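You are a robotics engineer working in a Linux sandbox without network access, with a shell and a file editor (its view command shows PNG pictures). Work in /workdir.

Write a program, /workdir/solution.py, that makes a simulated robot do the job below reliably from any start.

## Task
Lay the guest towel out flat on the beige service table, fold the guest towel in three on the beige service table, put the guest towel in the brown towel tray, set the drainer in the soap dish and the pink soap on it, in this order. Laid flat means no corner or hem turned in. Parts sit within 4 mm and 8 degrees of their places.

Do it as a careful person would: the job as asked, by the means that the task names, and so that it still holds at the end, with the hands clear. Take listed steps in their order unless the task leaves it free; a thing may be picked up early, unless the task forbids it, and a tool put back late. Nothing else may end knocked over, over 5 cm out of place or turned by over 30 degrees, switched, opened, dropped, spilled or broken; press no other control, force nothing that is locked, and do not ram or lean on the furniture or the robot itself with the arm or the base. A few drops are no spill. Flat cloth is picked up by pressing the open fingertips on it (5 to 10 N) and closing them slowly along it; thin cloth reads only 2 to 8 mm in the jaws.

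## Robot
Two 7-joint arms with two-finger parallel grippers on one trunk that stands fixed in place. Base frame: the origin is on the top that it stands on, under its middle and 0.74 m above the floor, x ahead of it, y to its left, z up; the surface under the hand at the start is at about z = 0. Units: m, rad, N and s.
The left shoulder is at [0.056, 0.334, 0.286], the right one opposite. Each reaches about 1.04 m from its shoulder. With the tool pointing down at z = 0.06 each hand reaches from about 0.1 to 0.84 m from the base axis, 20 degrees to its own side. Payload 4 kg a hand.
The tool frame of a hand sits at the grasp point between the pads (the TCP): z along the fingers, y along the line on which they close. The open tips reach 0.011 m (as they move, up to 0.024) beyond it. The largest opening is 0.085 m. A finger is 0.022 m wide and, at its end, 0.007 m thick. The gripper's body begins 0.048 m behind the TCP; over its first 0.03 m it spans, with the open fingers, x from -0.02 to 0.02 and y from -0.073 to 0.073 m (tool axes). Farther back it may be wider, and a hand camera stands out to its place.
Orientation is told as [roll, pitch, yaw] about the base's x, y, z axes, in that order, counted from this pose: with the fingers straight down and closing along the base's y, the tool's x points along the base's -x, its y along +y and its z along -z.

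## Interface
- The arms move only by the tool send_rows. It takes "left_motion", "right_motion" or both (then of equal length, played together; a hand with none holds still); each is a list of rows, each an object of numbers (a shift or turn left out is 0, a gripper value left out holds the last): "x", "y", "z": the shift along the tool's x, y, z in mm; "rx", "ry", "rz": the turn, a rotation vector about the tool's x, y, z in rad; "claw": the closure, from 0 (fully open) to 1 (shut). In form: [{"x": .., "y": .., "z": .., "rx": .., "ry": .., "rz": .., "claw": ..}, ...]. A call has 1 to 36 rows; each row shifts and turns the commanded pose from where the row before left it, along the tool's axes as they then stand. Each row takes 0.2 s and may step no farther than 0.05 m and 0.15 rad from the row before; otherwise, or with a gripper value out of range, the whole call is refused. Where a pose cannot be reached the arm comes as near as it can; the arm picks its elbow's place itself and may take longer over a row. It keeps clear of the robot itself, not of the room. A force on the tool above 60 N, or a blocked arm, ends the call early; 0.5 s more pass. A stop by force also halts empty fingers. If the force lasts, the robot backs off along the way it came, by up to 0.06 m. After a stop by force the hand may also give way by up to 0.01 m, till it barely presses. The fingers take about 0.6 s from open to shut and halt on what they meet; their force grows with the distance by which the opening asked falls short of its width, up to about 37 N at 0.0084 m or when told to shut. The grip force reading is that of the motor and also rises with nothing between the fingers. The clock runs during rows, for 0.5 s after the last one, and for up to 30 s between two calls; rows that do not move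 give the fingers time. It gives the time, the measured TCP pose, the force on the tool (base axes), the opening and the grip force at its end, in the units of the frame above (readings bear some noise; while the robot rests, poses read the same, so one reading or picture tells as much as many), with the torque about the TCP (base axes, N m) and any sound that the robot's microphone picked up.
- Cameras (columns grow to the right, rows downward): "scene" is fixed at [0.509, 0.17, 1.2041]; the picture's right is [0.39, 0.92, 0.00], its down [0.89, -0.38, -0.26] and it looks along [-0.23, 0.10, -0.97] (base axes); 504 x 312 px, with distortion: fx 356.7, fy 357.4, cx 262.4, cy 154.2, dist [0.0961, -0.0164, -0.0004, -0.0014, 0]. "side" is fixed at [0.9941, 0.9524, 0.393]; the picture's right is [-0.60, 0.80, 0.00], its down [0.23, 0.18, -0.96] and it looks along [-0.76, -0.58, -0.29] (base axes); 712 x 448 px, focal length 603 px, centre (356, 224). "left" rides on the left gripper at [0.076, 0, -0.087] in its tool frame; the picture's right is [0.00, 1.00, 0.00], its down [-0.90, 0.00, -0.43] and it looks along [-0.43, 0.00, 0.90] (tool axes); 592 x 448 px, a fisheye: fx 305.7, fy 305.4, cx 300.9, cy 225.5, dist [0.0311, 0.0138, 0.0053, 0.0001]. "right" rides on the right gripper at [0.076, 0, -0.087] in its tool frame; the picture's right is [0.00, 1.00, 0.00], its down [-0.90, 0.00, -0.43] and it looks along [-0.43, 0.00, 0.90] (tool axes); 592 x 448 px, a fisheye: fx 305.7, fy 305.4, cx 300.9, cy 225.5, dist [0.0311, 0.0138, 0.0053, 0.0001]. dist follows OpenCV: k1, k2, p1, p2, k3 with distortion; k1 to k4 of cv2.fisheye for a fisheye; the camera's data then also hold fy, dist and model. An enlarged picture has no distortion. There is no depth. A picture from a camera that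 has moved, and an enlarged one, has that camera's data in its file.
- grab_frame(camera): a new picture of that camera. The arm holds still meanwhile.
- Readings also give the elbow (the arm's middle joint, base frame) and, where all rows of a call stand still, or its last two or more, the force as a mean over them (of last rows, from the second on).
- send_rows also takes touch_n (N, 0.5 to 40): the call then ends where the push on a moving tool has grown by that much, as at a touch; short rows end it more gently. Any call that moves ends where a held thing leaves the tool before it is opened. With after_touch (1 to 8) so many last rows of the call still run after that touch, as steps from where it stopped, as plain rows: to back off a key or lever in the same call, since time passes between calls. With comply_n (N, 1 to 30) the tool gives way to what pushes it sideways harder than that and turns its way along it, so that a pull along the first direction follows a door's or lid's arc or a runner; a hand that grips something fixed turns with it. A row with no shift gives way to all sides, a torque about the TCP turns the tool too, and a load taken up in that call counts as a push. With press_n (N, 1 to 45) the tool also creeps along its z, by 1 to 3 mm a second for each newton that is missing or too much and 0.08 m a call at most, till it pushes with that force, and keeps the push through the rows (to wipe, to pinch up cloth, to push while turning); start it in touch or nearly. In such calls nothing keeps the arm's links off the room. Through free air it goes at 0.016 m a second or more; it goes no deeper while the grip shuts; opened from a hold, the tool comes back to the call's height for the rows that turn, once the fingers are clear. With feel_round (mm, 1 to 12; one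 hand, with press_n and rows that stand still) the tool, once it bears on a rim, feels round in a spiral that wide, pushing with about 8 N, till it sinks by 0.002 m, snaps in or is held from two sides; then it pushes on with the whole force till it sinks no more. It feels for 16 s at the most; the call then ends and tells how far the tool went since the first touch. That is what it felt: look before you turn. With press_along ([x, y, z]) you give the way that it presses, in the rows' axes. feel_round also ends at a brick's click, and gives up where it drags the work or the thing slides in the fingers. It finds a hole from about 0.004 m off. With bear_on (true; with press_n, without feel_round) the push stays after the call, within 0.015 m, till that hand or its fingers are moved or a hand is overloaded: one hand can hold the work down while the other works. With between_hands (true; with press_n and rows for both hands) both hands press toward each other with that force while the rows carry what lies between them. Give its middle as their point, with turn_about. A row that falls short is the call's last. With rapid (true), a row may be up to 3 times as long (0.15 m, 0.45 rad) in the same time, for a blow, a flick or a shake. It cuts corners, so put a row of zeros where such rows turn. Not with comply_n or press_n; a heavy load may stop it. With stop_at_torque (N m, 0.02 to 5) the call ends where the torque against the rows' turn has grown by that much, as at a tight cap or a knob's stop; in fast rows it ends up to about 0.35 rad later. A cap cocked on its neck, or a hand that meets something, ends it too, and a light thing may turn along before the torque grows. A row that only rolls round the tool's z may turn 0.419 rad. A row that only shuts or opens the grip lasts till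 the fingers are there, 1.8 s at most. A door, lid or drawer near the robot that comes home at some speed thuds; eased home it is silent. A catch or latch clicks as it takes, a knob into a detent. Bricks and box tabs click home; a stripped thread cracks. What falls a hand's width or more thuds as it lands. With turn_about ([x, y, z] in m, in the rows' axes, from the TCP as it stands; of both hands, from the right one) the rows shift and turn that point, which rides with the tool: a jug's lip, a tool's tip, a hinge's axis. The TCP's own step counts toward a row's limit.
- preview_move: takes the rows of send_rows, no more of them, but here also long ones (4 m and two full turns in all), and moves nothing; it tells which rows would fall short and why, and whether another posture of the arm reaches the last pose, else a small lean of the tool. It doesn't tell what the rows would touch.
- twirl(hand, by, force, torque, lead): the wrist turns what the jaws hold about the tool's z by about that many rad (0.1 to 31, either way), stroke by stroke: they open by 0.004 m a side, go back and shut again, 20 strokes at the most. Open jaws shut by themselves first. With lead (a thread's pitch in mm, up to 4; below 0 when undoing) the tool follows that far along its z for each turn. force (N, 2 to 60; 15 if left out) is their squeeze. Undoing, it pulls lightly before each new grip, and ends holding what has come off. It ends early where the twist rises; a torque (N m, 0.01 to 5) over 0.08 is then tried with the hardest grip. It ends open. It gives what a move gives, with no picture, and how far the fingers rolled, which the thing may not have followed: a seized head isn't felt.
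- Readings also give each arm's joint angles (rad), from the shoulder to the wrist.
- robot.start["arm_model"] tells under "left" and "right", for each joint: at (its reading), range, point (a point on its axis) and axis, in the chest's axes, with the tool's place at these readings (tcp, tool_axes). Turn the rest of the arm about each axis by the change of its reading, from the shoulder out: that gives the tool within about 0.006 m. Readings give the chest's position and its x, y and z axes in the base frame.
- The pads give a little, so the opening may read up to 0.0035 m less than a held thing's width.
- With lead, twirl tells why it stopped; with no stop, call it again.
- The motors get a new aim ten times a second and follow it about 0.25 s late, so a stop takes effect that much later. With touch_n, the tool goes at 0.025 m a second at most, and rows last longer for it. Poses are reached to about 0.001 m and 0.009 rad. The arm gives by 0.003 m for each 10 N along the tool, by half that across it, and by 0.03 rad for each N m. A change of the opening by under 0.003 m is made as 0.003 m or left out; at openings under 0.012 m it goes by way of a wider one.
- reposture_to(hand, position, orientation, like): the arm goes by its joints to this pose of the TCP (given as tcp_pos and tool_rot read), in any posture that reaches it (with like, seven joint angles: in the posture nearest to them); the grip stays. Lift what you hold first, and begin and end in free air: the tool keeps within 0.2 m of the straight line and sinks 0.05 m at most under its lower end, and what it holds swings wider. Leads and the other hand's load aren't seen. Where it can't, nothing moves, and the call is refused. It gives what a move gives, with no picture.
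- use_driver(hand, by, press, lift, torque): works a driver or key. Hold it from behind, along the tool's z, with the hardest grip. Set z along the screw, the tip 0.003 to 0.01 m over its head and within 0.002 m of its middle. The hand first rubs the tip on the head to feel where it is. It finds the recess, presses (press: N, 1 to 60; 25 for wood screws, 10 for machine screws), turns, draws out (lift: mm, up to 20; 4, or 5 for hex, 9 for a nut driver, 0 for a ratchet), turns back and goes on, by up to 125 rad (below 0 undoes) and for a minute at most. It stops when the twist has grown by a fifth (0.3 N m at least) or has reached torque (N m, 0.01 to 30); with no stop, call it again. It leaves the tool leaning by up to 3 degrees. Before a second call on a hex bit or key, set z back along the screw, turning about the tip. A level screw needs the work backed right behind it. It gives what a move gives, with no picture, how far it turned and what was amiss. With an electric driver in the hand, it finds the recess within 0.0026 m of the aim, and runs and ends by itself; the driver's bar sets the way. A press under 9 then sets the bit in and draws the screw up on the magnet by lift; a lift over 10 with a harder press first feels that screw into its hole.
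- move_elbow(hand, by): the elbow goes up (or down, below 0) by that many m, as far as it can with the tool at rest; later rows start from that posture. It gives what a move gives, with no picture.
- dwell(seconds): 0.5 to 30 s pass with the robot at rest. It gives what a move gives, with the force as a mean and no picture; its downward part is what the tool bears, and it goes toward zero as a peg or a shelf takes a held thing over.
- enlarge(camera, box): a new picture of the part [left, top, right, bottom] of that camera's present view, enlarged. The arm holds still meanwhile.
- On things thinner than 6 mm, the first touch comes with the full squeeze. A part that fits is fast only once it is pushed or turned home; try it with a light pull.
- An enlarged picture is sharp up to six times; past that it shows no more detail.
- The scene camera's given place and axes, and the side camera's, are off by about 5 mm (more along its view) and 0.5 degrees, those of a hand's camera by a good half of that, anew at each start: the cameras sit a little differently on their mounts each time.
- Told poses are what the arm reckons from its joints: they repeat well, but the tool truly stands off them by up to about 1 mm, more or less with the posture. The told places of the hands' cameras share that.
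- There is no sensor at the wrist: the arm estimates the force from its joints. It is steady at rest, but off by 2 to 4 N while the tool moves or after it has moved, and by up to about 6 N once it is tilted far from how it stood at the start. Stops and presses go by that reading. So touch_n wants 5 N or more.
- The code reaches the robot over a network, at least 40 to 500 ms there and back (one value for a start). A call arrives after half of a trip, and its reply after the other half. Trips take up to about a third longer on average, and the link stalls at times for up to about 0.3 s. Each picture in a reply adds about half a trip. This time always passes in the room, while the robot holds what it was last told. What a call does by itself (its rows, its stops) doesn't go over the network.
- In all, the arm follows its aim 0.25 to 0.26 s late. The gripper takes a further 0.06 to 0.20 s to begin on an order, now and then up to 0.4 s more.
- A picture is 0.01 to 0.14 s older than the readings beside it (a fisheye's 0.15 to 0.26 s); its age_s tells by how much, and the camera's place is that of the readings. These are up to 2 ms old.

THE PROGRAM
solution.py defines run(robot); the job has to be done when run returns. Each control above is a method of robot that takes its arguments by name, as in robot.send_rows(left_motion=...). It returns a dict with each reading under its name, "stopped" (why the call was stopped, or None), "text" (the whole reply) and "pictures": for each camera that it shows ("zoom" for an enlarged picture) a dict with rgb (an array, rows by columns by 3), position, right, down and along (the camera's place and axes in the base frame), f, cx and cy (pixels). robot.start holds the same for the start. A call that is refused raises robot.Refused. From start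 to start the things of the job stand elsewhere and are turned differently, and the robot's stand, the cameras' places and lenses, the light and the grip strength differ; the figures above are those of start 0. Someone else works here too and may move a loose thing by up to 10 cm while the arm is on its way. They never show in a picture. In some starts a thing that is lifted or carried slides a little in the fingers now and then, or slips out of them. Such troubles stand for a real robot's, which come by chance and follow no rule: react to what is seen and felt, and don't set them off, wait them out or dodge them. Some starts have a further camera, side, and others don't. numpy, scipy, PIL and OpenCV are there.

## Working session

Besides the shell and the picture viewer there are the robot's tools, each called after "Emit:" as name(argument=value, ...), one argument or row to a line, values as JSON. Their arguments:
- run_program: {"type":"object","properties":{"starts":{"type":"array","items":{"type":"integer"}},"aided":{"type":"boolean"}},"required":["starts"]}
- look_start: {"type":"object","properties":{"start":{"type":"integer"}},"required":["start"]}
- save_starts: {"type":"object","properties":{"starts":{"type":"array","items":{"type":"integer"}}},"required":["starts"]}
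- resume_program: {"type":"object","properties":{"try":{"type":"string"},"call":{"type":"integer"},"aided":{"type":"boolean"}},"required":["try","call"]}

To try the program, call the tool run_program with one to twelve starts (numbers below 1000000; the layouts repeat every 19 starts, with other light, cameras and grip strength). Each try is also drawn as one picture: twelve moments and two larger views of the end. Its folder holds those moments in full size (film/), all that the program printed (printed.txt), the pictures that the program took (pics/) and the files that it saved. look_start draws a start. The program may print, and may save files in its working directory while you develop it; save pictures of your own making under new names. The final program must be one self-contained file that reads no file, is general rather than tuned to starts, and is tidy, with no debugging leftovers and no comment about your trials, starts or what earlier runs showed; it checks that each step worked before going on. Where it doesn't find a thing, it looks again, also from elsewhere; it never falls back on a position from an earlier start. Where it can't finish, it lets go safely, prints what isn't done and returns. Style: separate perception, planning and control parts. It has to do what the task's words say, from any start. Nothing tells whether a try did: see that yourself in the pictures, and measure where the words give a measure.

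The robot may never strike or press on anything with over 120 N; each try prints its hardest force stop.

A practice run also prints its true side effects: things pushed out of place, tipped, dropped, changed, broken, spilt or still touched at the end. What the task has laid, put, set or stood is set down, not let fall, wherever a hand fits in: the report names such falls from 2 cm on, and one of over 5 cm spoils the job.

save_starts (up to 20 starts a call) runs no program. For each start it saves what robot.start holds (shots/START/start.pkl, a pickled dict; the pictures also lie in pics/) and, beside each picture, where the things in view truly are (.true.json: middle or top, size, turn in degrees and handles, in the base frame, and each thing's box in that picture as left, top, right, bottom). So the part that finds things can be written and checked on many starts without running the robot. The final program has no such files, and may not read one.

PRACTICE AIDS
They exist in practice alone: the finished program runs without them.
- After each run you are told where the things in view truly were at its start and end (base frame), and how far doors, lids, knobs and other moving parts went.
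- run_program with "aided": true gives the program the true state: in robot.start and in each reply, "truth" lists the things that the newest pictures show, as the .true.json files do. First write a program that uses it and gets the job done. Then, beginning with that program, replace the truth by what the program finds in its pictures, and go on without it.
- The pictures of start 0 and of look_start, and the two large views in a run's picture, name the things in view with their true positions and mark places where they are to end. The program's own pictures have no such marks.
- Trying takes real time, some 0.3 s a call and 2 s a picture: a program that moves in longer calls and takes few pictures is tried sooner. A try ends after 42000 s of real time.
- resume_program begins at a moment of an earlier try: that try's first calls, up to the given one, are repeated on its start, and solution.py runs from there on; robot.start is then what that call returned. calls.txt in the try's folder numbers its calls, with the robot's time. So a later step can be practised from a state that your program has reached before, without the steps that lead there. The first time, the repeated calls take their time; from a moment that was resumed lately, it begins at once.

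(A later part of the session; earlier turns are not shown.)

```bash
cd /workdir; sed -n 700,1280p solution.py
```

```text
            arm = self.arms[hand]
            joints, miss = arm.follow(self.joints[hand], target)
            slack = np.minimum(joints - arm.limits[:, 0], arm.limits[:, 1] - joints).min(1)
            slack = np.minimum(slack, joints[:, 3] - 0.25)
            fine &= (miss < 0.025) & (slack > 0.03)
            strain += np.maximum(1 - slack / 0.2, 0) ** 2 + 0.15 * joints[:, 2] ** 2
            self.joints[hand], self.poses[hand] = joints, target
            self.balls[hand] = arm.balls(joints, target[:, GAP])
        things, robot = self._room(before)
        strain += np.maximum(1 - things / 0.015, 0) ** 2 + 2 * np.maximum(1 - robot / 0.04, 0) ** 2
        self.strain = np.maximum(self.strain, strain)
        return fine & (things > self.least_room[0]) & (robot > self.least_room[1])

    def play(self, paths):
        """Play one stage; the candidates that fail in it drop out."""
        for k in range(max(path.shape[1] for path in paths.values())):
            if not len(self.alive):
                return
            starts = dict(self.poses)
            ends = {h: path[self.alive % len(path), min(k, path.shape[1] - 1)] for h, path in paths.items()}
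            rows = np.max([rows_between(starts[h], ends[h]) for h in ends], 0)
            steps, fine = max(1, math.ceil(rows.max() / 1.3)), np.ones(len(self.alive), bool)
            for i in range(1, steps + 1):
                fine &= self._step({h: starts[h] + (ends[h] - starts[h]) * i / steps for h in ends})
            self.rows += rows
            for name in ("alive", "strain", "rows"):
                setattr(self, name, getattr(self, name)[fine])
            for state in (self.joints, self.poses, self.balls):
                state.update({h: state[h][fine] for h in HANDS})

    def costs(self):
        return self.strain + 0.01 * self.rows


# ======================================================================================
# Planning: where the towel can lie, and where to take hold of it
# ======================================================================================

class Table:
    """The free part of the table top, between the robot and the things that stand on it."""
    CELL = 0.005

    def __init__(self, boxes):
        posts = [*BASES.values(), np.zeros(2)]
        corners = np.vstack([box.corners() for box in boxes] + posts)
        self.origin = corners.min(0) - 0.08
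        counts = ((corners.max(0) + 0.08 - self.origin) / self.CELL).astype(int)
        self.cells = self.origin + self.CELL * np.moveaxis(np.indices(counts), 0, -1)
        hull = ConvexHull(corners).equations
        self.rooms = np.min([0.025 - (self.cells @ hull[:, :2].T + hull[:, 2]).max(-1)]
                            + [box.distance(self.cells) for box in boxes]
                            + [norm(self.cells - post) - 0.05 for post in posts], 0)

    def room(self, xy):
        """The distance to the nearest thing or to the end of the known top."""
        index = np.rint((xy - self.origin) / self.CELL).astype(int)
        return self.rooms[np.clip(index[..., 0], 0, self.rooms.shape[0] - 1),
                          np.clip(index[..., 1], 0, self.rooms.shape[1] - 1)]

    def least_room(self, shape, origins, angles):
        """The room round and inside a shape, for each origin and angle."""
        middle = np.mean(shape, 0)
        points = np.vstack([ring(middle + scale * (shape - middle), step)
                            for scale, step in ((1, 0.04), (0.7, 0.06), (0.3, 0.08))])
        return self.room(origins[:, None] + turned(points, np.reshape(angles, (-1, 1)))).min(1)

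    def places(self, shape, angles, each, count, wanted):
        """A spread of the roomiest origins and angles for a shape."""
        origins, found = self.cells[::2, ::2][self.rooms[::2, ::2] > 0], []
        for angle in angles:
            rooms = self.least_room(shape, origins, angle)
            for rank in range(each):
                best = rooms.argmax()
                found.append((*origins[best], angle, crowding(rooms[best], wanted) + 0.03 * rank))
                rooms[norm(origins - origins[best]) < 0.035] = -1.0
        found = np.array(sorted(found, key=lambda place: place[3])[:count])
        return found[:, :2], found[:, 2]


def crowding(room, wanted):
    return np.maximum(1 - room / wanted, 0) ** 2 + np.maximum(-room / 0.02, 0) ** 2


DRAG = 0.04
CORNER_GAP, CORNER_DEPTH, CORNER_INSET = 0.05, 0.02, 0.02
PARCEL_GAP, PARCEL_DEPTH, PARCEL_TILT = 0.06, 0.025, 0.15
GATHERED = CORNER_DEPTH + CORNER_GAP / 2
DIAGONAL = math.hypot(TOWEL_LENGTH, TOWEL_WIDTH)
SPANS = np.array([TOWEL_WIDTH, TOWEL_LENGTH, DIAGONAL]) - 2 * CORNER_INSET


@dataclass(frozen=True)
class Grip:
    """A pinch on the cloth. The fingers close across the direction `along`.

    The cloth lies to the left of that direction (side 1), to its right (-1) or on both sides (0).
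    A tilt to the left sets the right finger lower.
    """
    spot: np.ndarray
    along: float
    side: int = 0
    gap: float = CORNER_GAP
    tilt: float = 0.0


@dataclass(frozen=True)
class Hold:
    """A way to hold the towel up: the grips, how far apart they end and how far the cloth hangs."""
    grips: tuple
    span: float
    hang: float
    neat: bool = False
    pile: float = 0.025
    drag: float = DRAG
    drop: float = 0.012

    @property
    def slack(self):
        return self.span > 0 and not self.neat

    @property
    def footprint(self):
        """The ground that the cloth sweeps, from the middle of the grips, dragged along x."""
        half = max(self.span / 2 + CORNER_INSET, 0.07)
        back = half if self.span < SPANS[1] + 0.03 else 0.14
        reach = -self.hang - self.drag
        return np.array([(GATHERED, half), (reach, back), (reach, -back), (GATHERED, -half)])


ONE_HANDED = Hold((), 0.0, DIAGONAL - 0.05, drop=0.02)


def hang_for(span):
    """How far the towel hangs from two corners that are taut at this distance."""
    return np.interp(span, SPANS + (0.03, -0.02, 0), (TOWEL_LENGTH, TOWEL_WIDTH, TOWEL_WIDTH)) - GATHERED


def corner_grip(corner, along, side):
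    return Grip(corner + CORNER_INSET * along + side * CORNER_DEPTH * normal(along), bearing(along), side)


def edge_grips(first, second):
    """Grips near two corners that follow each other anticlockwise, closing across their edge."""
    along = unit(second - first)
    return corner_grip(first, along, 1), corner_grip(second, -along, -1)


def tip_grip(tip, towards):
    """A grip on a tip, across the edge that leads towards a place; a narrow tip is taken whole."""
    if tip.angle < math.radians(68):
        return Grip(tip.place + 0.025 * tip.inward, bearing(tip.inward))
    along, side = max((tip.ahead, 1), (tip.behind, -1), key=lambda edge: edge[0] @ (towards - tip.place))
    spot = tip.place + CORNER_DEPTH / math.sin(min(tip.angle, 2.0) / 2) * tip.inward
    return Grip(spot, bearing(along), side)


def hem_likeness(outline, first, second):
    """From 0 to 1: how much the outline between two tips looks like one whole hem."""
    line = second.place - first.place
    bow = cross(unit(line), outline.stretch(first.index, second.index) - first.place)
    short = min((side - norm(line) for side in (TOWEL_WIDTH, TOWEL_LENGTH)), key=abs)
    flaws = [short / (0.025 if short > 0 else 0.015), bow.min() / 0.02, bow.max() / 0.025]
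    return math.exp(-np.square(flaws).sum() / 2)


def corner_chance(tip, last_held):
    """The chance that a tip is a corner of the towel. What hung lowest ends up far from the hands."""
    chance = np.interp(math.degrees(tip.angle), (70, 100, 125), (0.45, 0.3, 0.05))
    if len(last_held):
        chance *= np.interp(norm(last_held - tip.place).min(), (0.12, 0.25), (1.0, 1.5))
    return chance + (0.95 - chance) * tip.crispness


def pair_holds(outline, last_held):
    """Holds by two tips, the most promising first."""
    rated = []
    for first, second in itertools.permutations(outline.tips(), 2):
        hem = hem_likeness(outline, first, second)
        if hem < 0.1 and (first.index > second.index or hem_likeness(outline, second, first) >= 0.1):
            continue
        if hem > 0.4 and min(first.angle, second.angle) > math.radians(68):
            grips = edge_grips(first.place, second.place)
        else:
            grips = tip_grip(first, second.place), tip_grip(second, first.place)
        apart = norm(grips[0].spot - grips[1].spot)
        if apart < 0.15:
            continue
        promise = corner_chance(first, last_held) * corner_chance(second, last_held) * (1 + 3 * hem)
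        if len(last_held) == 2:
            was_diagonal = norm(last_held[0] - last_held[1]) > SPANS[1] + 0.03
            held_again = sum(norm(last_held - grip.spot).min() < 0.05 for grip in grips)
            promise *= (0.25 if was_diagonal else 1.0, 1.0, 0.1)[held_again]
        if apart > SPANS[1] + 0.02:
            promise *= 0.7 if outline.area < 0.6 * TOWEL_LENGTH * TOWEL_WIDTH else 0.02
        span = max(apart, SPANS[min(np.searchsorted(SPANS, apart - 0.015), 2)])
        if hem > 0.7 and min(first.crispness, second.crispness) > 0.4:
            rated.append((promise, Hold(grips, apart, hang_for(apart), neat=True)))
        else:
            rated.append((promise, Hold(grips, span, hang_for(span))))
        for turns in ((1, 0), (0, 1), (1, 1)):
            crosswise = tuple(replace(grip, along=grip.along + turn * (grip.side or 1) * math.pi / 2, side=0)
                              for grip, turn in zip(grips, turns))
            rated.append((0.6 * promise, Hold(crosswise, span, hang_for(span))))
    return [hold for _, hold in sorted(rated, key=lambda pair: -pair[0])]


def tip_holds(outline, last_held):
    """Holds by one tip, the likeliest corner first."""
    tips = sorted(outline.tips(), key=lambda tip: -corner_chance(tip, last_held))
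    return [replace(ONE_HANDED, grips=(tip_grip(tip, outline.centre),)) for tip in tips]


def bunch_holds(outline, middle, angle):
    """Holds by a wide pinch into the heap, along a line and nearer to its ends if that can be."""
    spots = [middle + offset * heading(angle) for offset in (0.05, -0.05, 0.025, -0.025, 0.0)]
    return [Hold((Grip(spot, angle + math.pi / 2, gap=0.07),), 0.0, 0.38, pile=0.05, drop=0.035)
            for spot in spots if outline.depth(spot) > 0.015]


def fold_edge_hold(outline, inward):
    """A hold on the half folded towel by the ends of its fold."""
    grips = edge_grips(*outline.end_corners(inward))
    return Hold(grips, norm(grips[0].spot - grips[1].spot), outline.rectangle(inward).length - GATHERED, neat=True)


def parcel_hold(outline, inward):
    """A hold on the folded towel by the middle of one end; the lower, outer finger sweeps up all layers."""
    first, second = outline.end_corners(inward)
    along = unit(second - first)
    grip = Grip((first + second) / 2 + PARCEL_DEPTH * normal(along), bearing(along), 1, PARCEL_GAP, PARCEL_TILT)
    return Hold((grip,), 0.0, TOWEL_WIDTH - GATHERED, neat=True, pile=0.035, drag=0.01, drop=0.025)


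# ======================================================================================
# Planning: hand paths
# ======================================================================================

HOVER = 0.10
VIEW_LINE, CLOSE_VIEW = -0.29, 0.19
LAYING_ARC = (0.0, 1.0), (0.25, 0.88), (0.5, 0.68), (0.8, 0.36)
FOLD_ARCH, FOLD_HEIGHT, FOLD_GAP, FOLD_SWEEP = 0.06, 0.022, 0.025, 0.035
FOLD_TILTS, SIDE_LEANS, FURTHER_IN = (0.5, 0.35, 0.2), (0.0, 0.3, -0.3, 0.5, -0.5), (0.0, 0.015)
GRIP_DEPTH = {"drainer": 0.013, "soap": 0.017}
FINGER_ROOM, CARRY_ROOM = 0.008, 0.011
WALL_MARGINS = {"tub": 0.007, "towel tray": 0.0}


def rest_pose(hand):
    out = heading(0.3 if hand == "left" else -0.3)
    return pose(BASES[hand] + 0.37 * out, 0.30, bearing(out) + math.pi, OPEN, 0.3 * out)


def variants(*counts):
    return np.indices(counts).reshape(len(counts), -1)


def low_pose(hand, xy, z, yaw, gap, tilt=np.zeros(2)):
    """A pose near the table; to reach it the hand leans only so that both tips stay level."""
    return pose(xy, z, yaw, gap, least_lean(hand, xy, z, heading(yaw), tilt))


def grip_pose(hand, spot, along, gap, flipped, tilt=np.zeros(2)):
    """The pose for a grip, with the hand turned one way round or the other."""
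    yaw = nearest_turn(along, easy_yaw(hand, spot) - math.pi / 2) + math.pi * flipped
    return low_pose(hand, spot, CLOTH_THICKNESS, yaw, gap, tilt)


def viewing_pose(point, height, yaw, lean):
    """The pose whose camera sees a point from that height above it, just ahead of the fingers."""
    axes = tool_axes(pose(point[XY], 0.0, yaw, OPEN, lean))
    sight = axes @ CAMERA_AXES.T @ [0.0, VIEW_LINE, 1.0]
    tip = point + sight * (height / sight[..., Z])[..., None] - axes @ CAMERA_PLACE
    return pose(tip[..., XY], tip[..., Z], yaw, OPEN, lean)


def moved_with(poses, before, after):
    """The poses, carried along by a box that goes to another one's place."""
    turn = nearest_turn(after.angle - before.angle, 0.0)
    return pose(after.centre + turned(poses[..., XY] - before.centre, turn), poses[..., Z] + after.top - before.top,
                poses[..., YAW] + turn, poses[..., GAP], turned(poses[..., LEAN], turn))


def turn_across(drags, line, other_way):
    """The turn that sets a line across the drag, the short way round or the other."""
    turn = nearest_turn(drags + math.pi / 2 - line, 0.0)
    return turn - other_way * math.pi * np.where(turn < 0, -1, 1)


def release_stage(carries, gap=CORNER_GAP, sweep=0.0):
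    ends = {hand: altered(path[-1], gap=gap) for hand, path in carries.items()}
    return stage(**{hand: [end, altered(end, sweep), altered(end, sweep, z=HOVER)] for hand, end in ends.items()})


def laying_stages(held, twists, hold, ends, drags, turn, floor=0.0, shares=(0.0, 0.25, 0.5, 0.75, 1.0)):
    """From the held poses: hang the towel up, turn it, pull it taut and drag it out to the ends."""
    way, middle = heading(drags), np.mean([poses[..., XY] for poses in held.values()], 0)
    top = min(max(hold.hang, 0.4 * hold.slack) + hold.pile + 0.03, 0.53)
    starts, hoists, pulls, carries = ends - (hold.hang + hold.drag) * way, {}, {}, {}
    for (hand, now), twist in zip(held.items(), twists):
        arm, yaw = now[..., XY] - middle, now[..., YAW] + turn + twist
        hoists[hand] = [air_pose(hand, middle + share * (starts - middle) + turned(arm, share * turn), top,
                                 now[..., YAW] + share * turn + twist, 0.0) for share in shares]
        out = unit(turned(arm, turn))
        pulls[hand] = [air_pose(hand, starts + out * (SPANS[2] / 2 + 0.005), top, yaw, 0.0)]
        end = ends + out * hold.span / 2
        carries[hand] = [air_pose(hand, end - ((1 - along) * hold.hang + hold.drag) * way,
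                                  floor + up * hold.hang + 0.025, yaw, 0.0) for along, up in LAYING_ARC]
        carries[hand] += [low_pose(hand, end - hold.drag * way, floor + hold.drop + 0.03, yaw, 0.0),
                          low_pose(hand, end, floor + hold.drop, yaw, 0.0)]
< truncated lines 310-336 >
...ar of; the soap tray counts as full."""
        full = TRAY_FLOOR + SIZES["soap"][2]
        return self.walls() + [replace(box, top=full) for name, box in self.things.items() if name == "soap tray"]

    def rate(self, stages, count, solids=None, from_rest=False):
        """Each candidate's cost; infinite where it can't be played."""
        joints = self.rest_joints if from_rest else {hand: self.hands.joints(hand) for hand in HANDS}
        poses = {hand: rest_pose(hand) for hand in HANDS} if from_rest else self.hands.aim
        rehearsal = Rehearsal(self.arms, joints, poses, self.solids() if solids is None else solids, count)
        for paths in stages.values():
            rehearsal.play(paths)
        costs = np.full(count, np.inf)
        costs[rehearsal.alive] = rehearsal.costs()
        return costs

    def choose(self, options, solids=None):
        """The cheapest plan among batches of candidates with their extra costs, or None."""
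        best, least = None, np.inf
        for stages, extra in options:
            costs = self.rate(stages, len(extra), solids) + extra
            i = costs.argmin()
            if costs[i] < least:
                least = costs[i]
                best = {name: {hand: path[i % len(path)] for hand, path in paths.items()}
                        for name, paths in stages.items()}
        return best

    def approach(self, targets):
        """Rise, then go to the targets; a hand without one goes to rest."""
        return stage(**{hand: [altered(now, z=max(now[Z], HOVER)), targets.get(hand, rest_pose(hand))]
                        for hand, now in self.hands.aim.items()})

    def retreat(self):
        return self.choose([({"approach": self.approach({})}, np.zeros(1))])

    def _looking(self, hand, poses):
        return {"approach": self.approach({hand: poses}), "camera": stage(**{hand: [poses]})}

    def look(self, points):
        """A pose from which one hand's camera sees as many of the points as it can."""
        middle = at_height((points.min(0) + points.max(0)) / 2, 0.0)
        turn, tilt, height = variants(11, 4, 6)
        options = []
        for hand in HANDS:
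            lean = 0.2 * tilt[:, None] * unit(middle[XY] - BASES[hand])
            poses = viewing_pose(middle, 0.30 + 0.07 * height, easy_yaw(hand, middle[XY]) + 0.35 * (turn - 5), lean)
            axes = tool_axes(poses)
            camera = poses[:, :3] + axes @ CAMERA_PLACE
            local = (at_height(points, 0.0) - camera[:, None]) @ axes @ CAMERA_AXES.T
            flat = unit(local[..., :2]) * np.arctan2(norm(local[..., :2]), local[..., 2])[..., None]
            seen = clear_of_fingers(flat[..., 0], flat[..., 1] + 0.02) & (flat[..., 1] > -0.68) & (norm(flat) < 0.88)
            extra = 15 * (1 - seen.mean(1)) + 0.08 * height + 2 * norm(unit(camera - middle)[:, XY]) ** 2
            keep = np.argsort(extra)[:120]
            options.append((self._looking(hand, poses[keep]), extra[keep]))
        return self.choose(options)

    def close_look(self, hand, box, yaw):
        """A pose from which the hand's camera sees a small thing from close above, at about that yaw."""
        turn, tilt = variants(5, 4)
        lean = 0.15 * tilt[:, None] * unit(box.centre - BASES[hand])
        poses = viewing_pose(at_height(box.centre, box.top), CLOSE_VIEW, yaw + 0.3 * (turn - 2), lean)
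        return self.choose([(self._looking(hand, poses), 0.3 * np.abs(turn - 2) + 0.6 * tilt)])

    def transfer(self, hand, name, goal):
        """Grip a small thing by two sides, carry it low over the others and set it down as the goal stands."""
        thing, others = self.things[name], [self.things[other] for other in SMALL if other != name]
        side, tilt, offset, high = variants(4, 5, 3, 2)
        yaw = nearest_turn(thing.angle + side * math.pi / 2, easy_yaw(hand, thing.centre), 2 * math.pi)
        span = np.where(side % 2, thing.length, thing.width)
        spot = thing.centre + 0.012 * (offset - 1)[:, None] * heading(yaw)
        fingers = np.array([spot + x * heading(yaw) + sign * (span / 2 + y)[:, None] * normal(heading(yaw))
                            for x in (-0.012, 0.0, 0.012) for y in np.linspace(0, 2 * FINGER_ROOM, 5)
                            for sign in (1, -1)])
        floor = np.max([box.top * (box.distance(fingers) < 0).any(0)
                        for box in others + rim_walls(self.things["soap tray"])], 0)
        lifted = np.maximum(floor + 0.002 - tip_rise(span) - (thing.top - GRIP_DEPTH[name]), 0)
        grip = pose(spot, thing.top - GRIP_DEPTH[name] + lifted, yaw, np.minimum(span + 2 * FINGER_ROOM, OPEN),
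                    0.15 * (tilt - 2)[:, None] * heading(yaw))
        held = altered(grip, gap=span)
        put = moved_with(held, thing, goal)
        bottom = max(thing.top - SIZES[name][2], *(box.top for box in others)) + CARRY_ROOM + 0.04 * high
        level = grip[:, Z] + bottom - (thing.top - SIZES[name][2])
        free = altered(put, gap=np.minimum(span + 1.5 * FINGER_ROOM, OPEN))
        over = altered(grip, z=thing.top + 0.02, gap=OPEN)
        stages = {
            "approach": self.approach({hand: altered(over, z=HOVER)}),
            "over": stage(**{hand: [over]}),
            "descend": stage(**{hand: [altered(grip, z=thing.top + 0.004)]}),
            "touch": stage(**{hand: [grip]}),
            "grip": stage(**{hand: [held]}),
            "carry": stage(**{hand: [altered(held, z=level), altered(put, z=level), altered(put, rise=CARRY_ROOM)]}),
            "put": stage(**{hand: [put]}),
            "release": stage(**{hand: [free, altered(free, z=HOVER)]}),
        }
        extra = 300 * lifted + side % 2 + 0.5 * np.abs(tilt - 2) + 0.7 * np.abs(offset - 1) + 6 * high
        extra[(span > OPEN - 0.012) | (GRIP_DEPTH[name] - lifted - tip_rise(span) < 0.004)] = np.inf
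        return self.choose([(stages, extra)], self.walls())


class ClothPlanner:
    """The plans that lay out, fold and carry the towel."""

    def __init__(self, planner):
        self.planner, self.things = planner, planner.things
        self._layout = self._flat = None

    def table(self):
        return Table([self.things[name] for name in STANDING])

    def _pinching(self, pinches, pile=0.025):
        """The stages that bring the hands down on the cloth and lift it a little."""
        hovers = {hand: altered(pinch, z=HOVER + pile - 0.025, gap=OPEN) for hand, pinch in pinches.items()}
        return {
            "approach": self.planner.approach(hovers),
            "descend": stage(**{h: [altered(p, z=pile + 0.04), altered(p, z=pile)] for h, p in pinches.items()}),
            "touch": stage(**{h: [p] for h, p in pinches.items()}),
            "shut": stage(**{h: [altered(p, gap=0.03), altered(p, gap=0.0)] for h, p in pinches.items()}),
            "lift": stage(**{h: [altered(p, z=pile + 0.02, gap=0.0)] for h, p in pinches.items()}),
        }

    def _folds(self, spots, inward, reach, height, tilts, leans):
        """For a batch of hems, the ways to carry their gripped spots over; the variants of a hem lie together."""
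        hem, tilt, lean, *flips = variants(len(inward), len(tilts), len(leans), 2, 2)
        way, tilt = heading(inward[hem]), np.array(tilts)[tilt]
        lean = np.array(leans)[lean, None] * normal(way)
        for hands in itertools.permutations(HANDS):
            pinches, carries = {}, {}
            for hand, spot, flipped in zip(hands, spots, flips):
                pinch = pinches[hand] = grip_pose(hand, spot[hem], inward[hem] + math.pi / 2, CORNER_GAP, flipped, lean)
                carries[hand] = [
                    low_pose(hand, spot[hem] + way * (reach - 2 * GATHERED) * (1 - math.cos(math.pi * share)) / 2,
                             height * share + FOLD_ARCH * math.sin(math.pi * share), pinch[:, YAW], 0.0,
                             lean - share * tilt[:, None] * way) for share in (0.15, 0.3, 0.5, 0.7, 0.85, 1.0)]
            stages = {**self._pinching(pinches), "lift": stage(**{hand: path[:1] for hand, path in carries.items()}),
                      "carry": stage(**carries), "release": release_stage(carries, FOLD_GAP, FOLD_SWEEP * way)}
            yield stages, 16 * (max(tilts) - tilt) ** 2 + 2.5 * norm(lean)

    def fold(self, grips, reach, layers):
        """Carry a hem that far over the towel. The hands tilt so that it slides off them without curling."""
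        inward = np.array([grips[0].along + grips[0].side * math.pi / 2])
        height = FOLD_HEIGHT + (layers - 1) * CLOTH_THICKNESS
        options = []
        for insets in itertools.product(FURTHER_IN, repeat=2):
            spots = [(grip.spot + inset * heading(grip.along))[None] for grip, inset in zip(grips, insets)]
            options += [(stages, extra + 150 * sum(insets))
                        for stages, extra in self._folds(spots, inward, reach, height, FOLD_TILTS, SIDE_LEANS)]
        return self.planner.choose(options)

    def _folding_costs(self, centres, inward, length):
        """How awkward it is to fold one end of a towel of this length that lies at these places."""
        spots = [centres + turned(np.array([CORNER_DEPTH - length / 2, side * SPANS[0] / 2]), inward)
                 for side in (1, -1)]
        costs, reach = [], 2 * TOWEL_LENGTH / 3
        for stages, extra in self._folds(spots, inward, reach, FOLD_HEIGHT, FOLD_TILTS[1:2], SIDE_LEANS[:3]):
            stages["approach"] = {hand: path[:, 1:] for hand, path in stages["approach"].items()}
            costs.append(self.planner.rate(stages, len(extra), from_rest=True) + extra)
        return np.minimum(np.min(costs, 0).reshape(len(inward), -1).min(1), 6.0)

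    def flat_places(self):
        """Middles and angles at which the towel can lie flat and be folded, with a cost."""
        layout = np.vstack([self.things[name].corners() for name in STANDING])
        if self._layout is None or norm(layout - self._layout).max() > 0.02:
            shape = Box(np.zeros(2), 0.0, TOWEL_LENGTH, TOWEL_WIDTH).corners()
            centres, angles = self.table().places(shape, np.arange(24) * math.pi / 24, 10, 120, 0.03)
            costs = self._folding_costs(np.vstack([centres, centres]), np.r_[angles, angles + math.pi], TOWEL_LENGTH)
            self._layout, self._flat = layout, (centres, angles, costs.reshape(2, -1).mean(0))
        return self._flat

    def _roomiest(self, hold, ends, angles, costs, wanted=0.03):
        """The best of some places. A place is where the hands end, the way they drag and a cost."""
        costs = 0.5 * costs + wanted / 0.03 * crowding(self.table().least_room(hold.footprint, ends, angles), wanted)
        keep = np.argsort(costs)[:40]
        return ends[keep], angles[keep], costs[keep]

    def spreading_places(self, hold):
        """Places for a towel that may come out flat if it is held by a hem, else any with room."""
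        side = np.abs(SPANS - hold.span).argmin()
        if side == 2 or abs(SPANS[side] - hold.span) > 0.04:
            ends, angles = self.table().places(hold.footprint, np.arange(24) * math.pi / 12, 4, 64, 0.08)
            return self._roomiest(hold, ends, angles, 0.0, 0.08)
        centres, angles, costs = (np.concatenate([part, part]) for part in self.flat_places())
        angles += side * math.pi / 2 + np.repeat((0, math.pi), len(angles) // 2)
        return self._roomiest(hold, centres + (hold.hang - GATHERED) / 2 * heading(angles), angles, costs)

    def folding_places(self, hold):
        """Places for a half folded towel, held by its fold, at which its other end can be folded."""
        length = hold.hang + GATHERED
        shape = Box(np.zeros(2), 0.0, length, TOWEL_WIDTH).corners()
        centres, angles = self.table().places(shape, np.arange(24) * math.pi / 12, 12, 240, 0.03)
        ends = centres + (length / 2 - GATHERED) * heading(angles)
        return self._roomiest(hold, ends, angles, 2 * self._folding_costs(centres, angles, length))

    def tray_places(self):
        tray = self.things["towel tray"]
        angles = tray.angle + np.array([0.0, math.pi])
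        return tray.centre + (TOWEL_WIDTH / 2 - PARCEL_DEPTH - 0.01) * heading(angles), angles, np.zeros(2)

    def lay(self, hold, places, floor=0.0):
        """Pinch the towel, lift it till it hangs free, and drag it out at one of the places."""
        grips = hold.grips
        place, other_way, *flips = variants(len(places[0]), 2, *[2] * len(grips))
        ends, drags, costs = (part[place] for part in places)
        lines = [bearing(b.spot - a.spot) for a, b in zip(grips, grips[::-1])] if hold.span else [grips[0].along]
        twists = [nearest_turn(line - grip.along, 0.0, 2 * math.pi) for line, grip in zip(lines, grips)]
        turn = turn_across(drags, lines[0], other_way)
        overturned = sum(grip.side * np.sin(drags - line - turn) > 0 for line, grip in zip(lines, grips))
        costs = costs + overturned * (10.0 if hold.neat else 0.15 * hold.slack)
        options = []
        for hands in itertools.permutations(HANDS, len(grips)):
            pinches = {hand: grip_pose(hand, grip.spot, grip.along, grip.gap, flipped,
                                       grip.tilt * normal(heading(grip.along)))
                       for hand, grip, flipped in zip(hands, grips, flips)}
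            stages = {**self._pinching(pinches, hold.pile),
                      **laying_stages(pinches, twists, hold, ends, drags, turn, floor)}
            options.append((stages, np.where(costs < 10, costs, np.inf)))
        return self.planner.choose(options)

    def lay_held(self, holders, hold):
        """Drag out the towel that these hands already hold up."""
        aim, places = self.planner.hands.aim, self.spreading_places(hold)
        place, other_way = variants(len(places[0]), 2)
        ends, drags, costs = (part[place] for part in places)
        line = bearing(aim["left"][XY] - aim["right"][XY]) if hold.span else aim[holders[0]][YAW]
        turn = turn_across(drags, line, other_way)
        held = {hand: aim[hand] for hand in holders}
        stages = laying_stages(held, (0.0, 0.0), hold, ends, drags, turn, shares=(0.25, 0.5, 0.75, 1.0))
        return self.planner.choose([({"approach": self.planner.approach(held), **stages}, costs + 0.2 * np.abs(turn))])


# ======================================================================================
# Control
# ======================================================================================

class Slip(Setback):
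    """What a hand held has left it."""


class Hands:
    """Drives the hands through poses and checks that they arrive."""

    def __init__(self, robot):
        self.robot, self.reading = robot, robot.start
        self.aim, self.knocks = {}, 0
        for hand in HANDS:
            wrist = self.joints(hand)[6] * (1 if hand == "right" else -1)
            self.aim[hand] = self._measured(hand, easy_yaw(hand, self.place(hand)[XY]) + wrist,
```

```bash
cd /workdir; sed -n 1280,1847p solution.py
```

```text
            self.aim[hand] = self._measured(hand, easy_yaw(hand, self.place(hand)[XY]) + wrist,
                                            min(self.opening(hand), OPEN))

    def _turn(self, hand):
        return Rotation.from_euler("xyz", self.reading[hand + "_tool_rot"]).as_matrix()

    def place(self, hand):
        return np.array(self.reading[hand + "_tcp_pos"]) - TCP_TO_TIP * self._turn(hand)[:, 2]

    def joints(self, hand):
        return np.array(self.reading[hand + "_joint angles"])

    def opening(self, hand):
        return self.reading[hand + "_opening"]

    def holds(self, hand):
        return self.aim[hand][GAP] < self.opening(hand) - 0.001

    def _measured(self, hand, near_yaw, gap):
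        turn = self._turn(hand)
        lean = unit(-turn[:2, 2]) * math.acos(min(1.0, turn[2, 2]))
        upright = turn_matrices(at_height(normal(lean), 0.0)) @ turn
        yaw = nearest_turn(bearing(upright[:2, 0]), near_yaw, 2 * math.pi)
        return pose(self.place(hand)[XY], self.place(hand)[Z], yaw, gap, lean)

    def _aim_at_measured(self, hands):
        for hand in hands:
            self.aim[hand] = self._measured(hand, self.aim[hand][YAW], self.aim[hand][GAP])

    def _call(self, name, **arguments):
        try:
            reply = getattr(self.robot, name)(**arguments)
        except self.robot.Refused as refusal:
            raise Setback(f"{name} was refused: {refusal}") from None
        if "left_tcp_pos" in reply:
            self.reading = reply
        self.knocks += "passed its limit" in (reply.get("stopped") or "")
        return reply

    @staticmethod
    def _row(start, end):
        axes, end_axes = tool_axes(start), tool_axes(end)
        shift = 1000 * axes.T @ ((end - start)[:3] - TCP_TO_TIP * (end_axes - axes)[:, 2])
        turn = Rotation.from_matrix(axes.T @ end_axes).as_rotvec()
        row = dict(zip(("x", "y", "z", "rx", "ry", "rz"), map(float, np.r_[shift, turn])))
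        if abs(end[GAP] - start[GAP]) > 1e-6:
            row["claw"] = float(np.clip(1 - end[GAP] / OPEN, 0, 1))
        return row

    def _send(self, rows, **options):
        """Rows are steps, so each call counts them from where the hands are measured to be."""
        motions = {hand + "_motion": list(map(self._row, [self.aim[hand], *poses], poses))
                   for hand, poses in rows.items()}
        reply = self._call("send_rows", **motions, **options)
        for hand, poses in rows.items():
            last = poses[-1] if not reply["stopped"] else poses[norm(poses[:, :3] - self.place(hand)).argmin()]
            self.aim[hand] = self._measured(hand, last[YAW], last[GAP])
        return reply

    def _rows(self, paths, step):
        paths = {hand: np.atleast_2d(path) for hand, path in paths.items()}
        rows, starts = {hand: [] for hand in paths}, self.aim
        for k in range(max(map(len, paths.values()))):
            ends = {hand: path[min(k, len(path) - 1)] for hand, path in paths.items()}
            count = max(1, math.ceil(max(rows_between(starts[h], ends[h], step) for h in ends) - 0.03))
            for hand in ends:
                rows[hand] += list(np.linspace(starts[hand], ends[hand], count + 1)[1:])
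            starts = ends
        return {hand: np.array(poses) for hand, poses in rows.items()}

    def move(self, paths, step=0.041):
        """Pass through the waypoints, both hands in step; go on while one still holds on."""
        rows = self._rows(paths, step)
        while True:
            part = {hand: poses[:36] for hand, poses in rows.items()}
            reply = self._send(part)
            misses = np.max([norm(part[h][:, :3] - self.place(h)) for h in part], 0)
            done = len(misses)
            if "left the tool" in (reply["stopped"] or ""):
                if not any(map(self.holds, part)):
                    raise Slip("the load slipped out of the fingers")
                done = misses.argmin() + 1
            elif reply["stopped"] or misses[-1] > 0.025:
                raise Setback(reply["stopped"] or "a hand fell short")
            if done >= max(map(len, rows.values())):
                return
            rows = self._rows({hand: poses[done:] for hand, poses in rows.items()}, 1.09 * step)

    def feel(self, ends, force=6.0):
        """Go slowly towards the poses; tell whether a force ended it."""
        rows = {hand: poses[:36] for hand, poses in self._rows(ends, 0.005).items()}
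        return bool(self._send(rows, touch_n=force)["stopped"])

    def pinch(self, hands, force=6.0, stages=2):
        """Shut the fingers while their tips keep pressing down."""
        shares = np.linspace(1, 0, stages + 1)[1:]
        rows = {hand: altered(self.aim[hand], gap=self.aim[hand][GAP] * shares) for hand in hands}
        reply = self._send(rows, press_n=force, press_along=[0, 0, 1])
        if reply["stopped"]:
            raise Setback(reply["stopped"])

    def tighten(self, hands):
        """Where the fingers have stalled with a weak grip, ease them and shut them once more."""
        for _ in range(3):
            weak = [hand for hand in hands if self.reading[hand + "_grasp_force"] < 12 and self.holds(hand)]
            if weak:
                self.set_gap(weak, 0.013)
                self.set_gap(weak, 0.0)

    def lower(self, hand, target):
        """Lower the hand till it or its load stands; returns how far above the target that is."""
        self.feel({hand: altered(target, rise=-0.01)})
        return self.place(hand)[Z] - target[Z]

    def set_gap(self, hands, gap):
        self.move({hand: altered(self.aim[hand], gap=gap) for hand in hands})

    def reposture(self, hand, target, joints):
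        axes = tool_axes(target)
        reply = self._call("reposture_to", hand=hand, like=list(map(float, joints)),
                           position=(target[:3] - TCP_TO_TIP * axes[:, 2]).tolist(),
                           orientation=Rotation.from_matrix(axes @ FINGERS_DOWN).as_euler("xyz").tolist())
        self.aim[hand] = altered(target, gap=self.aim[hand][GAP])
        if reply["stopped"] or norm(target[:3] - self.place(hand)) > 0.015:
            self._aim_at_measured([hand])
            raise Setback(reply["stopped"] or "the arm did not reach its posture")

    def picture(self, camera):
        return self._call("grab_frame", camera=camera)["pictures"][camera]


# ======================================================================================
# The job: looking about
# ======================================================================================

class Lookout:
    """Takes the cameras to where they see well, and keeps the places of the things up to date."""

    def __init__(self, hands, planner):
        self.hands, self.planner, self.things = hands, planner, planner.things
        self.camera_errors = {}

    def view(self, camera):
        return View(self.hands.picture(camera), self.camera_errors.get(camera, np.zeros(2)))

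    def _look(self, plan):
        if plan is None:
            raise Setback("found no place to look from")
        self.hands.move(plan["approach"])
        return self.view(*plan["camera"])

    def look_over(self, box, margin):
        return self._look(self.planner.look(ring(box.corners(margin), 0.04)))

    def find(self, view, name, near, reach, strictness=1.0):
        """The thing's box within reach of a place in this view, or None."""
        if name == "tub":
            heap = Outline.find(view, HEAP_IN_TUB)
            return heap and standing_at(self.things, name, heap.box.centre, heap.box.angle)
        box, match = find_box(view, name, standing_at(self.things, name, near, 0.0), reach)
        return standing_at(self.things, name, box.centre, box.angle) if match > strictness * LEAST_MATCH[name] else None

    def _guesses(self, name):
        """Where a large thing may be: where it was, where the scene camera shows it, or anywhere in reach."""
        if name in self.things:
            yield self.things[name]
        for x, y in itertools.product((0.45, 0.15), (0.55, 0.2, -0.2, -0.55)):
            shown = self.find(self.view("scene"), name, np.array([0.35, 0.0]), 0.65, strictness=0.7)
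            if shown is not None:
                yield shown
            yield Box(np.array([x, y]), 0.0, 0.3, 0.3)

    def locate(self, name):
        """Find a large thing with a hand's camera."""
        for box in self._guesses(name):
            for _ in range(3):
                view = self.look_over(box, 0.04)
                box = self.find(view, name, box.centre, 0.25)
                if box is None:
                    break
                if view.shows(at_height(ring(box.corners(0.01)), box.top)).mean() > 0.9:
                    self.things[name] = box
                    return box
        raise Setback(f"the {name} is not in sight")

    def follow_tub(self):
        """Measure the emptied tub anew, since the towel can drag it along. Where it is hidden, it stays as it was."""
        tub = self.things["tub"]
        for margin in (0.04, 0.12):
            box, match = find_empty_tub(self.look_over(tub, margin), tub, 0.11)
            if match > LEAST_MATCH["tub"]:
                self.things["tub"] = replace(tub, centre=box.centre, angle=box.angle)
                return

    def see_towel(self, region, z):
        """The towel's whole outline, from a look at the region or at wherever it shows."""
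        for attempt in range(4):
            outline = Outline.find(self.look_over(region, 0.03 + 0.03 * attempt), z)
            if outline is not None and outline.seen.all():
                return outline
            outline = outline or Outline.find(self.view("scene"), z)
            region = outline.box if outline else region
        raise Setback("the towel is not in sight")

    def _calibrate(self, hand, name):
        """Learn how the hand's camera sits from two opposite looks at a small thing."""
        box, views, boxes = self.things[name], [], []
        for turn in (math.pi / 2, -math.pi / 2):
            views.append(self._look(self.planner.close_look(hand, box, easy_yaw(hand, box.centre) + turn)))
            boxes.append(self.find(views[-1], name, box.centre, 0.03))
        if all(boxes) and norm(boxes[0].centre - boxes[1].centre) < 0.02:
            self.camera_errors[hand] = camera_error(views, boxes)

    def inspect(self, hand, name):
        """Measure a small thing from close above; where it is gone, look for it from farther off."""
        box = self.things.get(name)
        for attempt in range(6):
            if box is None:
                tray = self.things["soap tray"]
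                box = self.find(self.look_over(tray, 0.04 + 0.025 * attempt), name, tray.centre, 0.12 + 0.04 * attempt)
                continue
            guess = self.things[name] = box
            yaw = nearest_turn(box.angle, easy_yaw(hand, box.centre))
            box = self.find(self._look(self.planner.close_look(hand, box, yaw)), name, box.centre, 0.12)
            if box is not None and hand not in self.camera_errors:
                self.things[name] = box
                self._calibrate(hand, name)
            elif box is not None and norm(box.centre - guess.centre) < 0.015 and abs(box.top - guess.top) < 0.003:
                self.things[name] = box
                return box
        raise Setback(f"the {name} is not in sight")


# ======================================================================================
# The job: the towel
# ======================================================================================

class TowelWork:
    """Each step looks at the towel and does the next thing that it needs."""

    def __init__(self, hands, planner, lookout):
        self.hands, self.lookout, self.things = hands, lookout, planner.things
        self.planner = ClothPlanner(planner)
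        self.region = None
        self.last_held, self.areas = np.zeros((0, 2)), []
        self.folds, self.inward, self.stowings = 0, 0.0, 0
        self.leeway, self.overlaps, self.doubted, self.stuck = 1.0, 0, np.full(2, np.inf), False

    def step(self):
        """True once the towel lies folded in the tray."""
        if self.region and self.folds < 2:
            self.lookout.follow_tub()
        towel = self.lookout.see_towel(self.region or self.lookout.locate("tub"),
                                       PARCEL_IN_TRAY if self.stowings else CLOTH_THICKNESS)
        self.region = self.region and towel.box
        if self.folds == 2:
            self.inward = nearest_turn(towel.box.angle + math.pi / 2, self.inward)
        if self.folds and not self._is_neat(towel):
            print("The fold is untidy; laying the towel out again.")
            self.leeway += 0.2
            self._start_over()
        if self.folds == 2:
            if self.lookout.locate("towel tray").distance(towel.points).max() < 0.005 * (self.stowings - 1):
                return True
            self._stow(towel)
        elif self.folds == 1:
            if not self._fold(towel, self.inward + math.pi):
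                self._bring_within_reach(towel)
        else:
            homeward = nearest_turn(towel.box.angle, bearing(-towel.centre))
            if not (self._lies_flat(towel) and (self._fold(towel, homeward) or self._fold(towel, homeward + math.pi))):
                self._spread(towel)
        return False

    def _start_over(self):
        self.folds, self.stowings, self.areas, self.last_held = 0, 0, [], np.zeros((0, 2))

    def _no_way(self, what):
        """The setback for a missing plan: try once more from the rest posture, then lay the towel out anew."""
        if self.stuck:
            self._start_over()
        self.stuck = not self.stuck
        return Setback("found no way to " + what)

    def _lies_flat(self, towel):
        if not towel.is_flat():
            return False
        clear = min(self.things[name].distance(towel.points).min() for name in STANDING) > -0.003 * self.overlaps
        self.overlaps += not clear
        return clear

    def _is_neat(self, towel):
        """Whether the folded towel is a rectangle of the right size whose hem has not curled back."""
        box = towel.rectangle(self.inward)
        flaws = [(box.length - TOWEL_LENGTH * (3 - self.folds) / 3) / 0.024, (box.width - TOWEL_WIDTH - 0.012) / 0.024,
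                 np.abs(box.distance(towel.points)).max() / 0.022]
        if np.abs(flaws).max() > self.leeway:
            return False
        flap = towel.flap_length(self.inward, contrast=4.0 if self.stowings else 3.0)
        whole_flap = TOWEL_LENGTH - box.length if self.folds == 1 else box.length
        return flap is None or whole_flap - flap < 0.038 * self.leeway

    def _take_hold(self, towel, plan):
        """Look closely at each grip, pinch and lift. Returns the plan to go on with."""
        hands, holders = self.hands, list(plan["touch"])
        hands.move(plan["approach"])
        shifts = {hand: towel.shift_to(self.lookout.view(hand), plan["touch"][hand][0, XY]) for hand in holders}
        if all(shift is not None for shift in shifts.values()):
            plan = shifted_plan(plan, shifts)
        elif norm(towel.centre - self.doubted) > 0.01:
            self.doubted = towel.centre
            raise Setback("the towel is not where it was seen")
        hands.move(plan["descend"])
        if any(hands.lower(hand, altered(plan["touch"][hand][0], z=-0.002)) > 0.037 for hand in holders):
            raise Setback("a finger landed on something hard")
        hands.pinch(holders)
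        hands.tighten(holders)
        hands.move(plan["lift"])
        if not all(map(hands.holds, holders)):
            raise Setback("a pinch came up empty")
        self.region, self.stuck = towel.box, False
        return plan

    def _set_down(self, plan):
        """Carry the towel to its place and let go. Tells whether every grip held till then."""
        self.hands.move(plan["carry"])
        holders = [hand for hand in plan["carry"] if self.hands.holds(hand)]
        self.last_held = np.array([self.hands.place(hand)[XY] for hand in holders]).reshape(-1, 2)
        self.hands.move({hand: poses[0] for hand, poses in plan["release"].items()})
        self.hands.move({hand: poses[1:] for hand, poses in plan["release"].items()})
        return len(holders) == len(plan["carry"])

    def _drag_out(self, hold, plan):
        """Lay the hanging towel down, and note where it should then be."""
        last_rows = np.mean([poses[-2:, XY] for poses in plan["carry"].values()], 0)
        way = unit(last_rows[1] - last_rows[0])
        self.region = Box(last_rows[1] + way * (GATHERED - hold.hang) / 2, bearing(way),
                          hold.hang + GATHERED, 2 * hold.footprint[0, 1])
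        self._set_down(plan)

    def _holds_for(self, towel):
        """Ways to lift a towel that is not flat yet, the most promising first."""
        yield from bunch_holds(towel, self.things["tub"].centre, self.things["tub"].angle)
        if len(self.areas) >= 4 and max(self.areas[-3:]) < 1.05 * max(self.areas[:-3]):
            self.areas = []
        else:
            yield from pair_holds(towel, self.last_held)[:14]
        yield from tip_holds(towel, self.last_held)
        yield from bunch_holds(towel, towel.centre, towel.box.angle)

    def _pull_taut(self, hold, plan):
        """Part the hands till the towel is taut; the distance tells how it hangs."""
        hands = self.hands
        if all(map(hands.holds, HANDS)):
            hands.feel(plan["pull"], force=7.0)
        holders = [hand for hand in HANDS if hands.holds(hand)]
        if not holders:
            raise Slip("the towel slipped out of the fingers")
        taut = norm(hands.place("left") - hands.place("right")) - 0.006
        if len(holders) == 2:
            spans = np.minimum(taut, (taut, hold.span, SPANS[0]))
            choices = [Hold((), span, hang_for(span), neat=True) for span in spans]
        else:
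            choices = [replace(ONE_HANDED, hang=hang) for hang in (ONE_HANDED.hang, 0.35, 0.25)]
        for hold in choices:
            plan = self.planner.lay_held(holders, hold)
            if plan is not None:
                if len(holders) == 1:
                    hands.move(plan["approach"])
                hands.move(plan["hoist"])
                return hold, plan
        raise Setback("found no way to lay the towel down")

    def _spread(self, towel):
        self.areas.append(towel.area)
        for hold in self._holds_for(towel):
            plan = self.planner.lay(hold, self.planner.spreading_places(hold))
            if plan is not None:
                self.hands.move(self._take_hold(towel, plan)["hoist"])
                if hold.slack or not all(map(self.hands.holds, plan["hoist"])):
                    hold, plan = self._pull_taut(hold, plan)
                self._drag_out(hold, plan)
                return
        raise Setback("found no way to take hold of the towel")

    def _fold(self, towel, inward):
        """Fold over the end from which an angle points into the towel; False if the hands can't."""
        grips, box = edge_grips(*towel.end_corners(inward)), towel.rectangle(inward)
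        reach = box.length + 0.002 if self.folds else 2 * TOWEL_LENGTH / 3 - 0.022
        plan = self.planner.fold(grips, reach, self.folds + 1)
        if plan is None:
            return False
        held = self._set_down(self._take_hold(towel, plan))
        self.folds, self.inward = (self.folds + 1) * held, box.angle
        length = TOWEL_LENGTH * (3 - self.folds) / 3
        self.region = replace(box, centre=box.world(((box.length - length) / 2, 0.0)), length=length + 0.04)
        return True

    def _bring_within_reach(self, towel):
        """Lay the half folded towel down where its other end can be folded."""
        hold = fold_edge_hold(towel, self.inward)
        plan = self.planner.lay(hold, self.planner.folding_places(hold))
        if plan is None:
            raise self._no_way("make the second fold")
        self.hands.move(self._take_hold(towel, plan)["hoist"])
        self._drag_out(hold, plan)
        self.inward = self.region.angle + math.pi

    def _stow(self, towel):
        for turn in (math.pi / 2, -math.pi / 2):
            hold = parcel_hold(towel, self.inward + turn)
            plan = self.planner.lay(hold, self.planner.tray_places(), TRAY_FLOOR)
            if plan is not None:
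                plan = self._take_hold(towel, plan)
                self.stowings += 1
                self.hands.move(plan["hoist"])
                self._drag_out(hold, plan)
                self.inward = self.region.angle + math.pi - turn
                return
        raise self._no_way("carry the towel to the tray")


# ======================================================================================
# The job: the drainer and the soap
# ======================================================================================

class SoapWork:
    """Each step measures the parts and sets the next one in its place."""

    def __init__(self, hands, planner, lookout):
        self.hands, self.planner, self.lookout, self.things = hands, planner, lookout, planner.things
        self.hand = self.drainer_home = None
        self.drainer_is_in = False

    def step(self):
        """True once the drainer is in the dish with the soap square on it."""
        things = self.things
        if self.hand is None:
            tray = self.lookout.locate("soap tray")
            hand = min(HANDS, key=lambda hand: norm(BASES[hand] - tray.centre))
            for name in SMALL:
                self.lookout.inspect(hand, name)
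            self.hand, self.drainer_home = hand, things["drainer"]
        drainer = self.lookout.inspect(self.hand, "drainer")
        self.drainer_is_in &= sits_on(drainer, things["dish"], 0.008, 0.12)
        if self.drainer_is_in:
            if sits_on(self.lookout.inspect(self.hand, "soap"), drainer, 0.002, 0.07):
                return True
            self._transfer("soap", drainer)
        elif things["dish"].distance(ring(drainer.corners(), 0.01)).min() < 0:
            self._transfer("drainer", self.drainer_home, exactly=False)
        else:
            self._transfer("drainer", self.lookout.inspect(self.hand, "dish"))
            self.drainer_is_in = True
        return False

    def _grip(self, name, plan):
        hands, hand, thing = self.hands, self.hand, self.things[name]
        hands.move(plan["approach"])
        hands.move(plan["over"])
        seen = self.lookout.find(self.lookout.view(hand), name, thing.centre, 0.02)
        if seen is None or not sits_on(seen, thing, 0.009, 0.15):
            raise Setback(f"the {name} is not where it was seen")
        hands.move(plan["descend"])
        hands.feel(plan["touch"])
        if hands.place(hand)[Z] > plan["touch"][hand][0, Z] + 0.004:
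            raise Setback(f"a finger touched something beside the {name}")
        hands.set_gap([hand], 0.0)
        if abs(hands.opening(hand) - plan["grip"][hand][0, GAP]) > 0.008:
            raise Setback(f"the fingers did not get the {name}")

    def _transfer(self, name, place, exactly=True):
        """Set a thing down at a box's place. If it comes to stand too high or too low, take it back."""
        hands, hand = self.hands, self.hand
        goal = standing_at(self.things, name, place.centre, place.angle)
        plan = self.planner.transfer(hand, name, goal)
        if plan is None:
            raise Setback(f"found no way to take the {name}")
        self._grip(name, plan)
        grip, carry, put = (altered(plan[part][hand], gap=0.0) for part in ("grip", "carry", "put"))
        hands.move({hand: carry}, step=0.02)
        height = hands.lower(hand, put[0])
        if exactly and not -0.003 < height < 0.0075:
            hands.move({hand: [carry[1], carry[0], altered(grip[0], rise=CARRY_ROOM)]}, step=0.02)
            raise Setback(f"the {name} did not come to stand in its place")
        hands.set_gap([hand], plan["release"][hand][0, GAP])
        hands.move({hand: plan["release"][hand][1]})
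        self.things[name] = goal


# ======================================================================================
# The job as a whole
# ======================================================================================

class Job:
    def __init__(self, robot):
        self.hands = Hands(robot)
        self.planner = Planner(self.hands, things={})
        self.lookout = Lookout(self.hands, self.planner)
        self.towel = TowelWork(self.hands, self.planner, self.lookout)
        self.soap = SoapWork(self.hands, self.planner, self.lookout)

    def survey(self):
        self.take_rest_posture()
        for name in STANDING:
            self.lookout.locate(name)
        return True

    def take_rest_posture(self):
        for hand in HANDS[::-1]:
            self.hands.reposture(hand, rest_pose(hand), self.planner.rest_joints[hand])

    def let_go(self):
        """Set down what is held, open the hands and bring them to rest, as far as each can be done."""
        hands = self.hands

        def lower():
            holders = [hand for hand in HANDS if hands.holds(hand)]
            high = {h: air_pose(h, p[XY], HOVER, p[YAW], 0.0)
                    for h, p in hands.aim.items() if h in holders and p[Z] > HOVER}
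            if high:
                hands.move(high)
            for hand in holders:
                hands.feel({hand: altered(hands.aim[hand], z=0.008)})

        def open_fingers():
            hands.move({h: altered(p, gap=p[GAP] or np.clip(hands.opening(h) + 0.012, CORNER_GAP, OPEN))
                        for h, p in hands.aim.items()})

        def rise():
            hands.move({h: altered(p, z=max(p[Z], HOVER + 0.03)) for h, p in hands.aim.items()})

        def retreat():
            plan = self.planner.retreat()
            if plan is not None:
                hands.move(plan["approach"])

        for part in (lower, open_fingers, rise, retreat, self.take_rest_posture):
            with contextlib.suppress(Setback):
                part()

    def persist(self, step, tries):
        """Repeat a step till it finds its work done; after any trouble, let go and begin anew."""
        for _ in range(tries):
            if self.hands.knocks > 3:
                print("The hands keep knocking into something; giving up.")
                break
            try:
                if step():
                    return True
            except Exception as trouble:
                print("Trying again:", trouble)
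                self.let_go()
        return False

    def undone(self, towel_done, soap_done):
        tasks = ["lay the towel out flat", "fold it in three", "put it in the tray", "set the drainer in the dish",
                 "set the soap on the drainer"]
        return tasks[3 + self.soap.drainer_is_in + soap_done if towel_done else self.towel.folds:]


def run(robot):
    job = Job(robot)
    towel_done = job.persist(job.survey, 3) and job.persist(job.towel.step, 60)
    soap_done = towel_done and job.persist(job.soap.step, 20)
    job.let_go()
    undone = job.undone(towel_done, soap_done)
    print("Not done: " + "; ".join(undone) if undone else "The job is done.")
```

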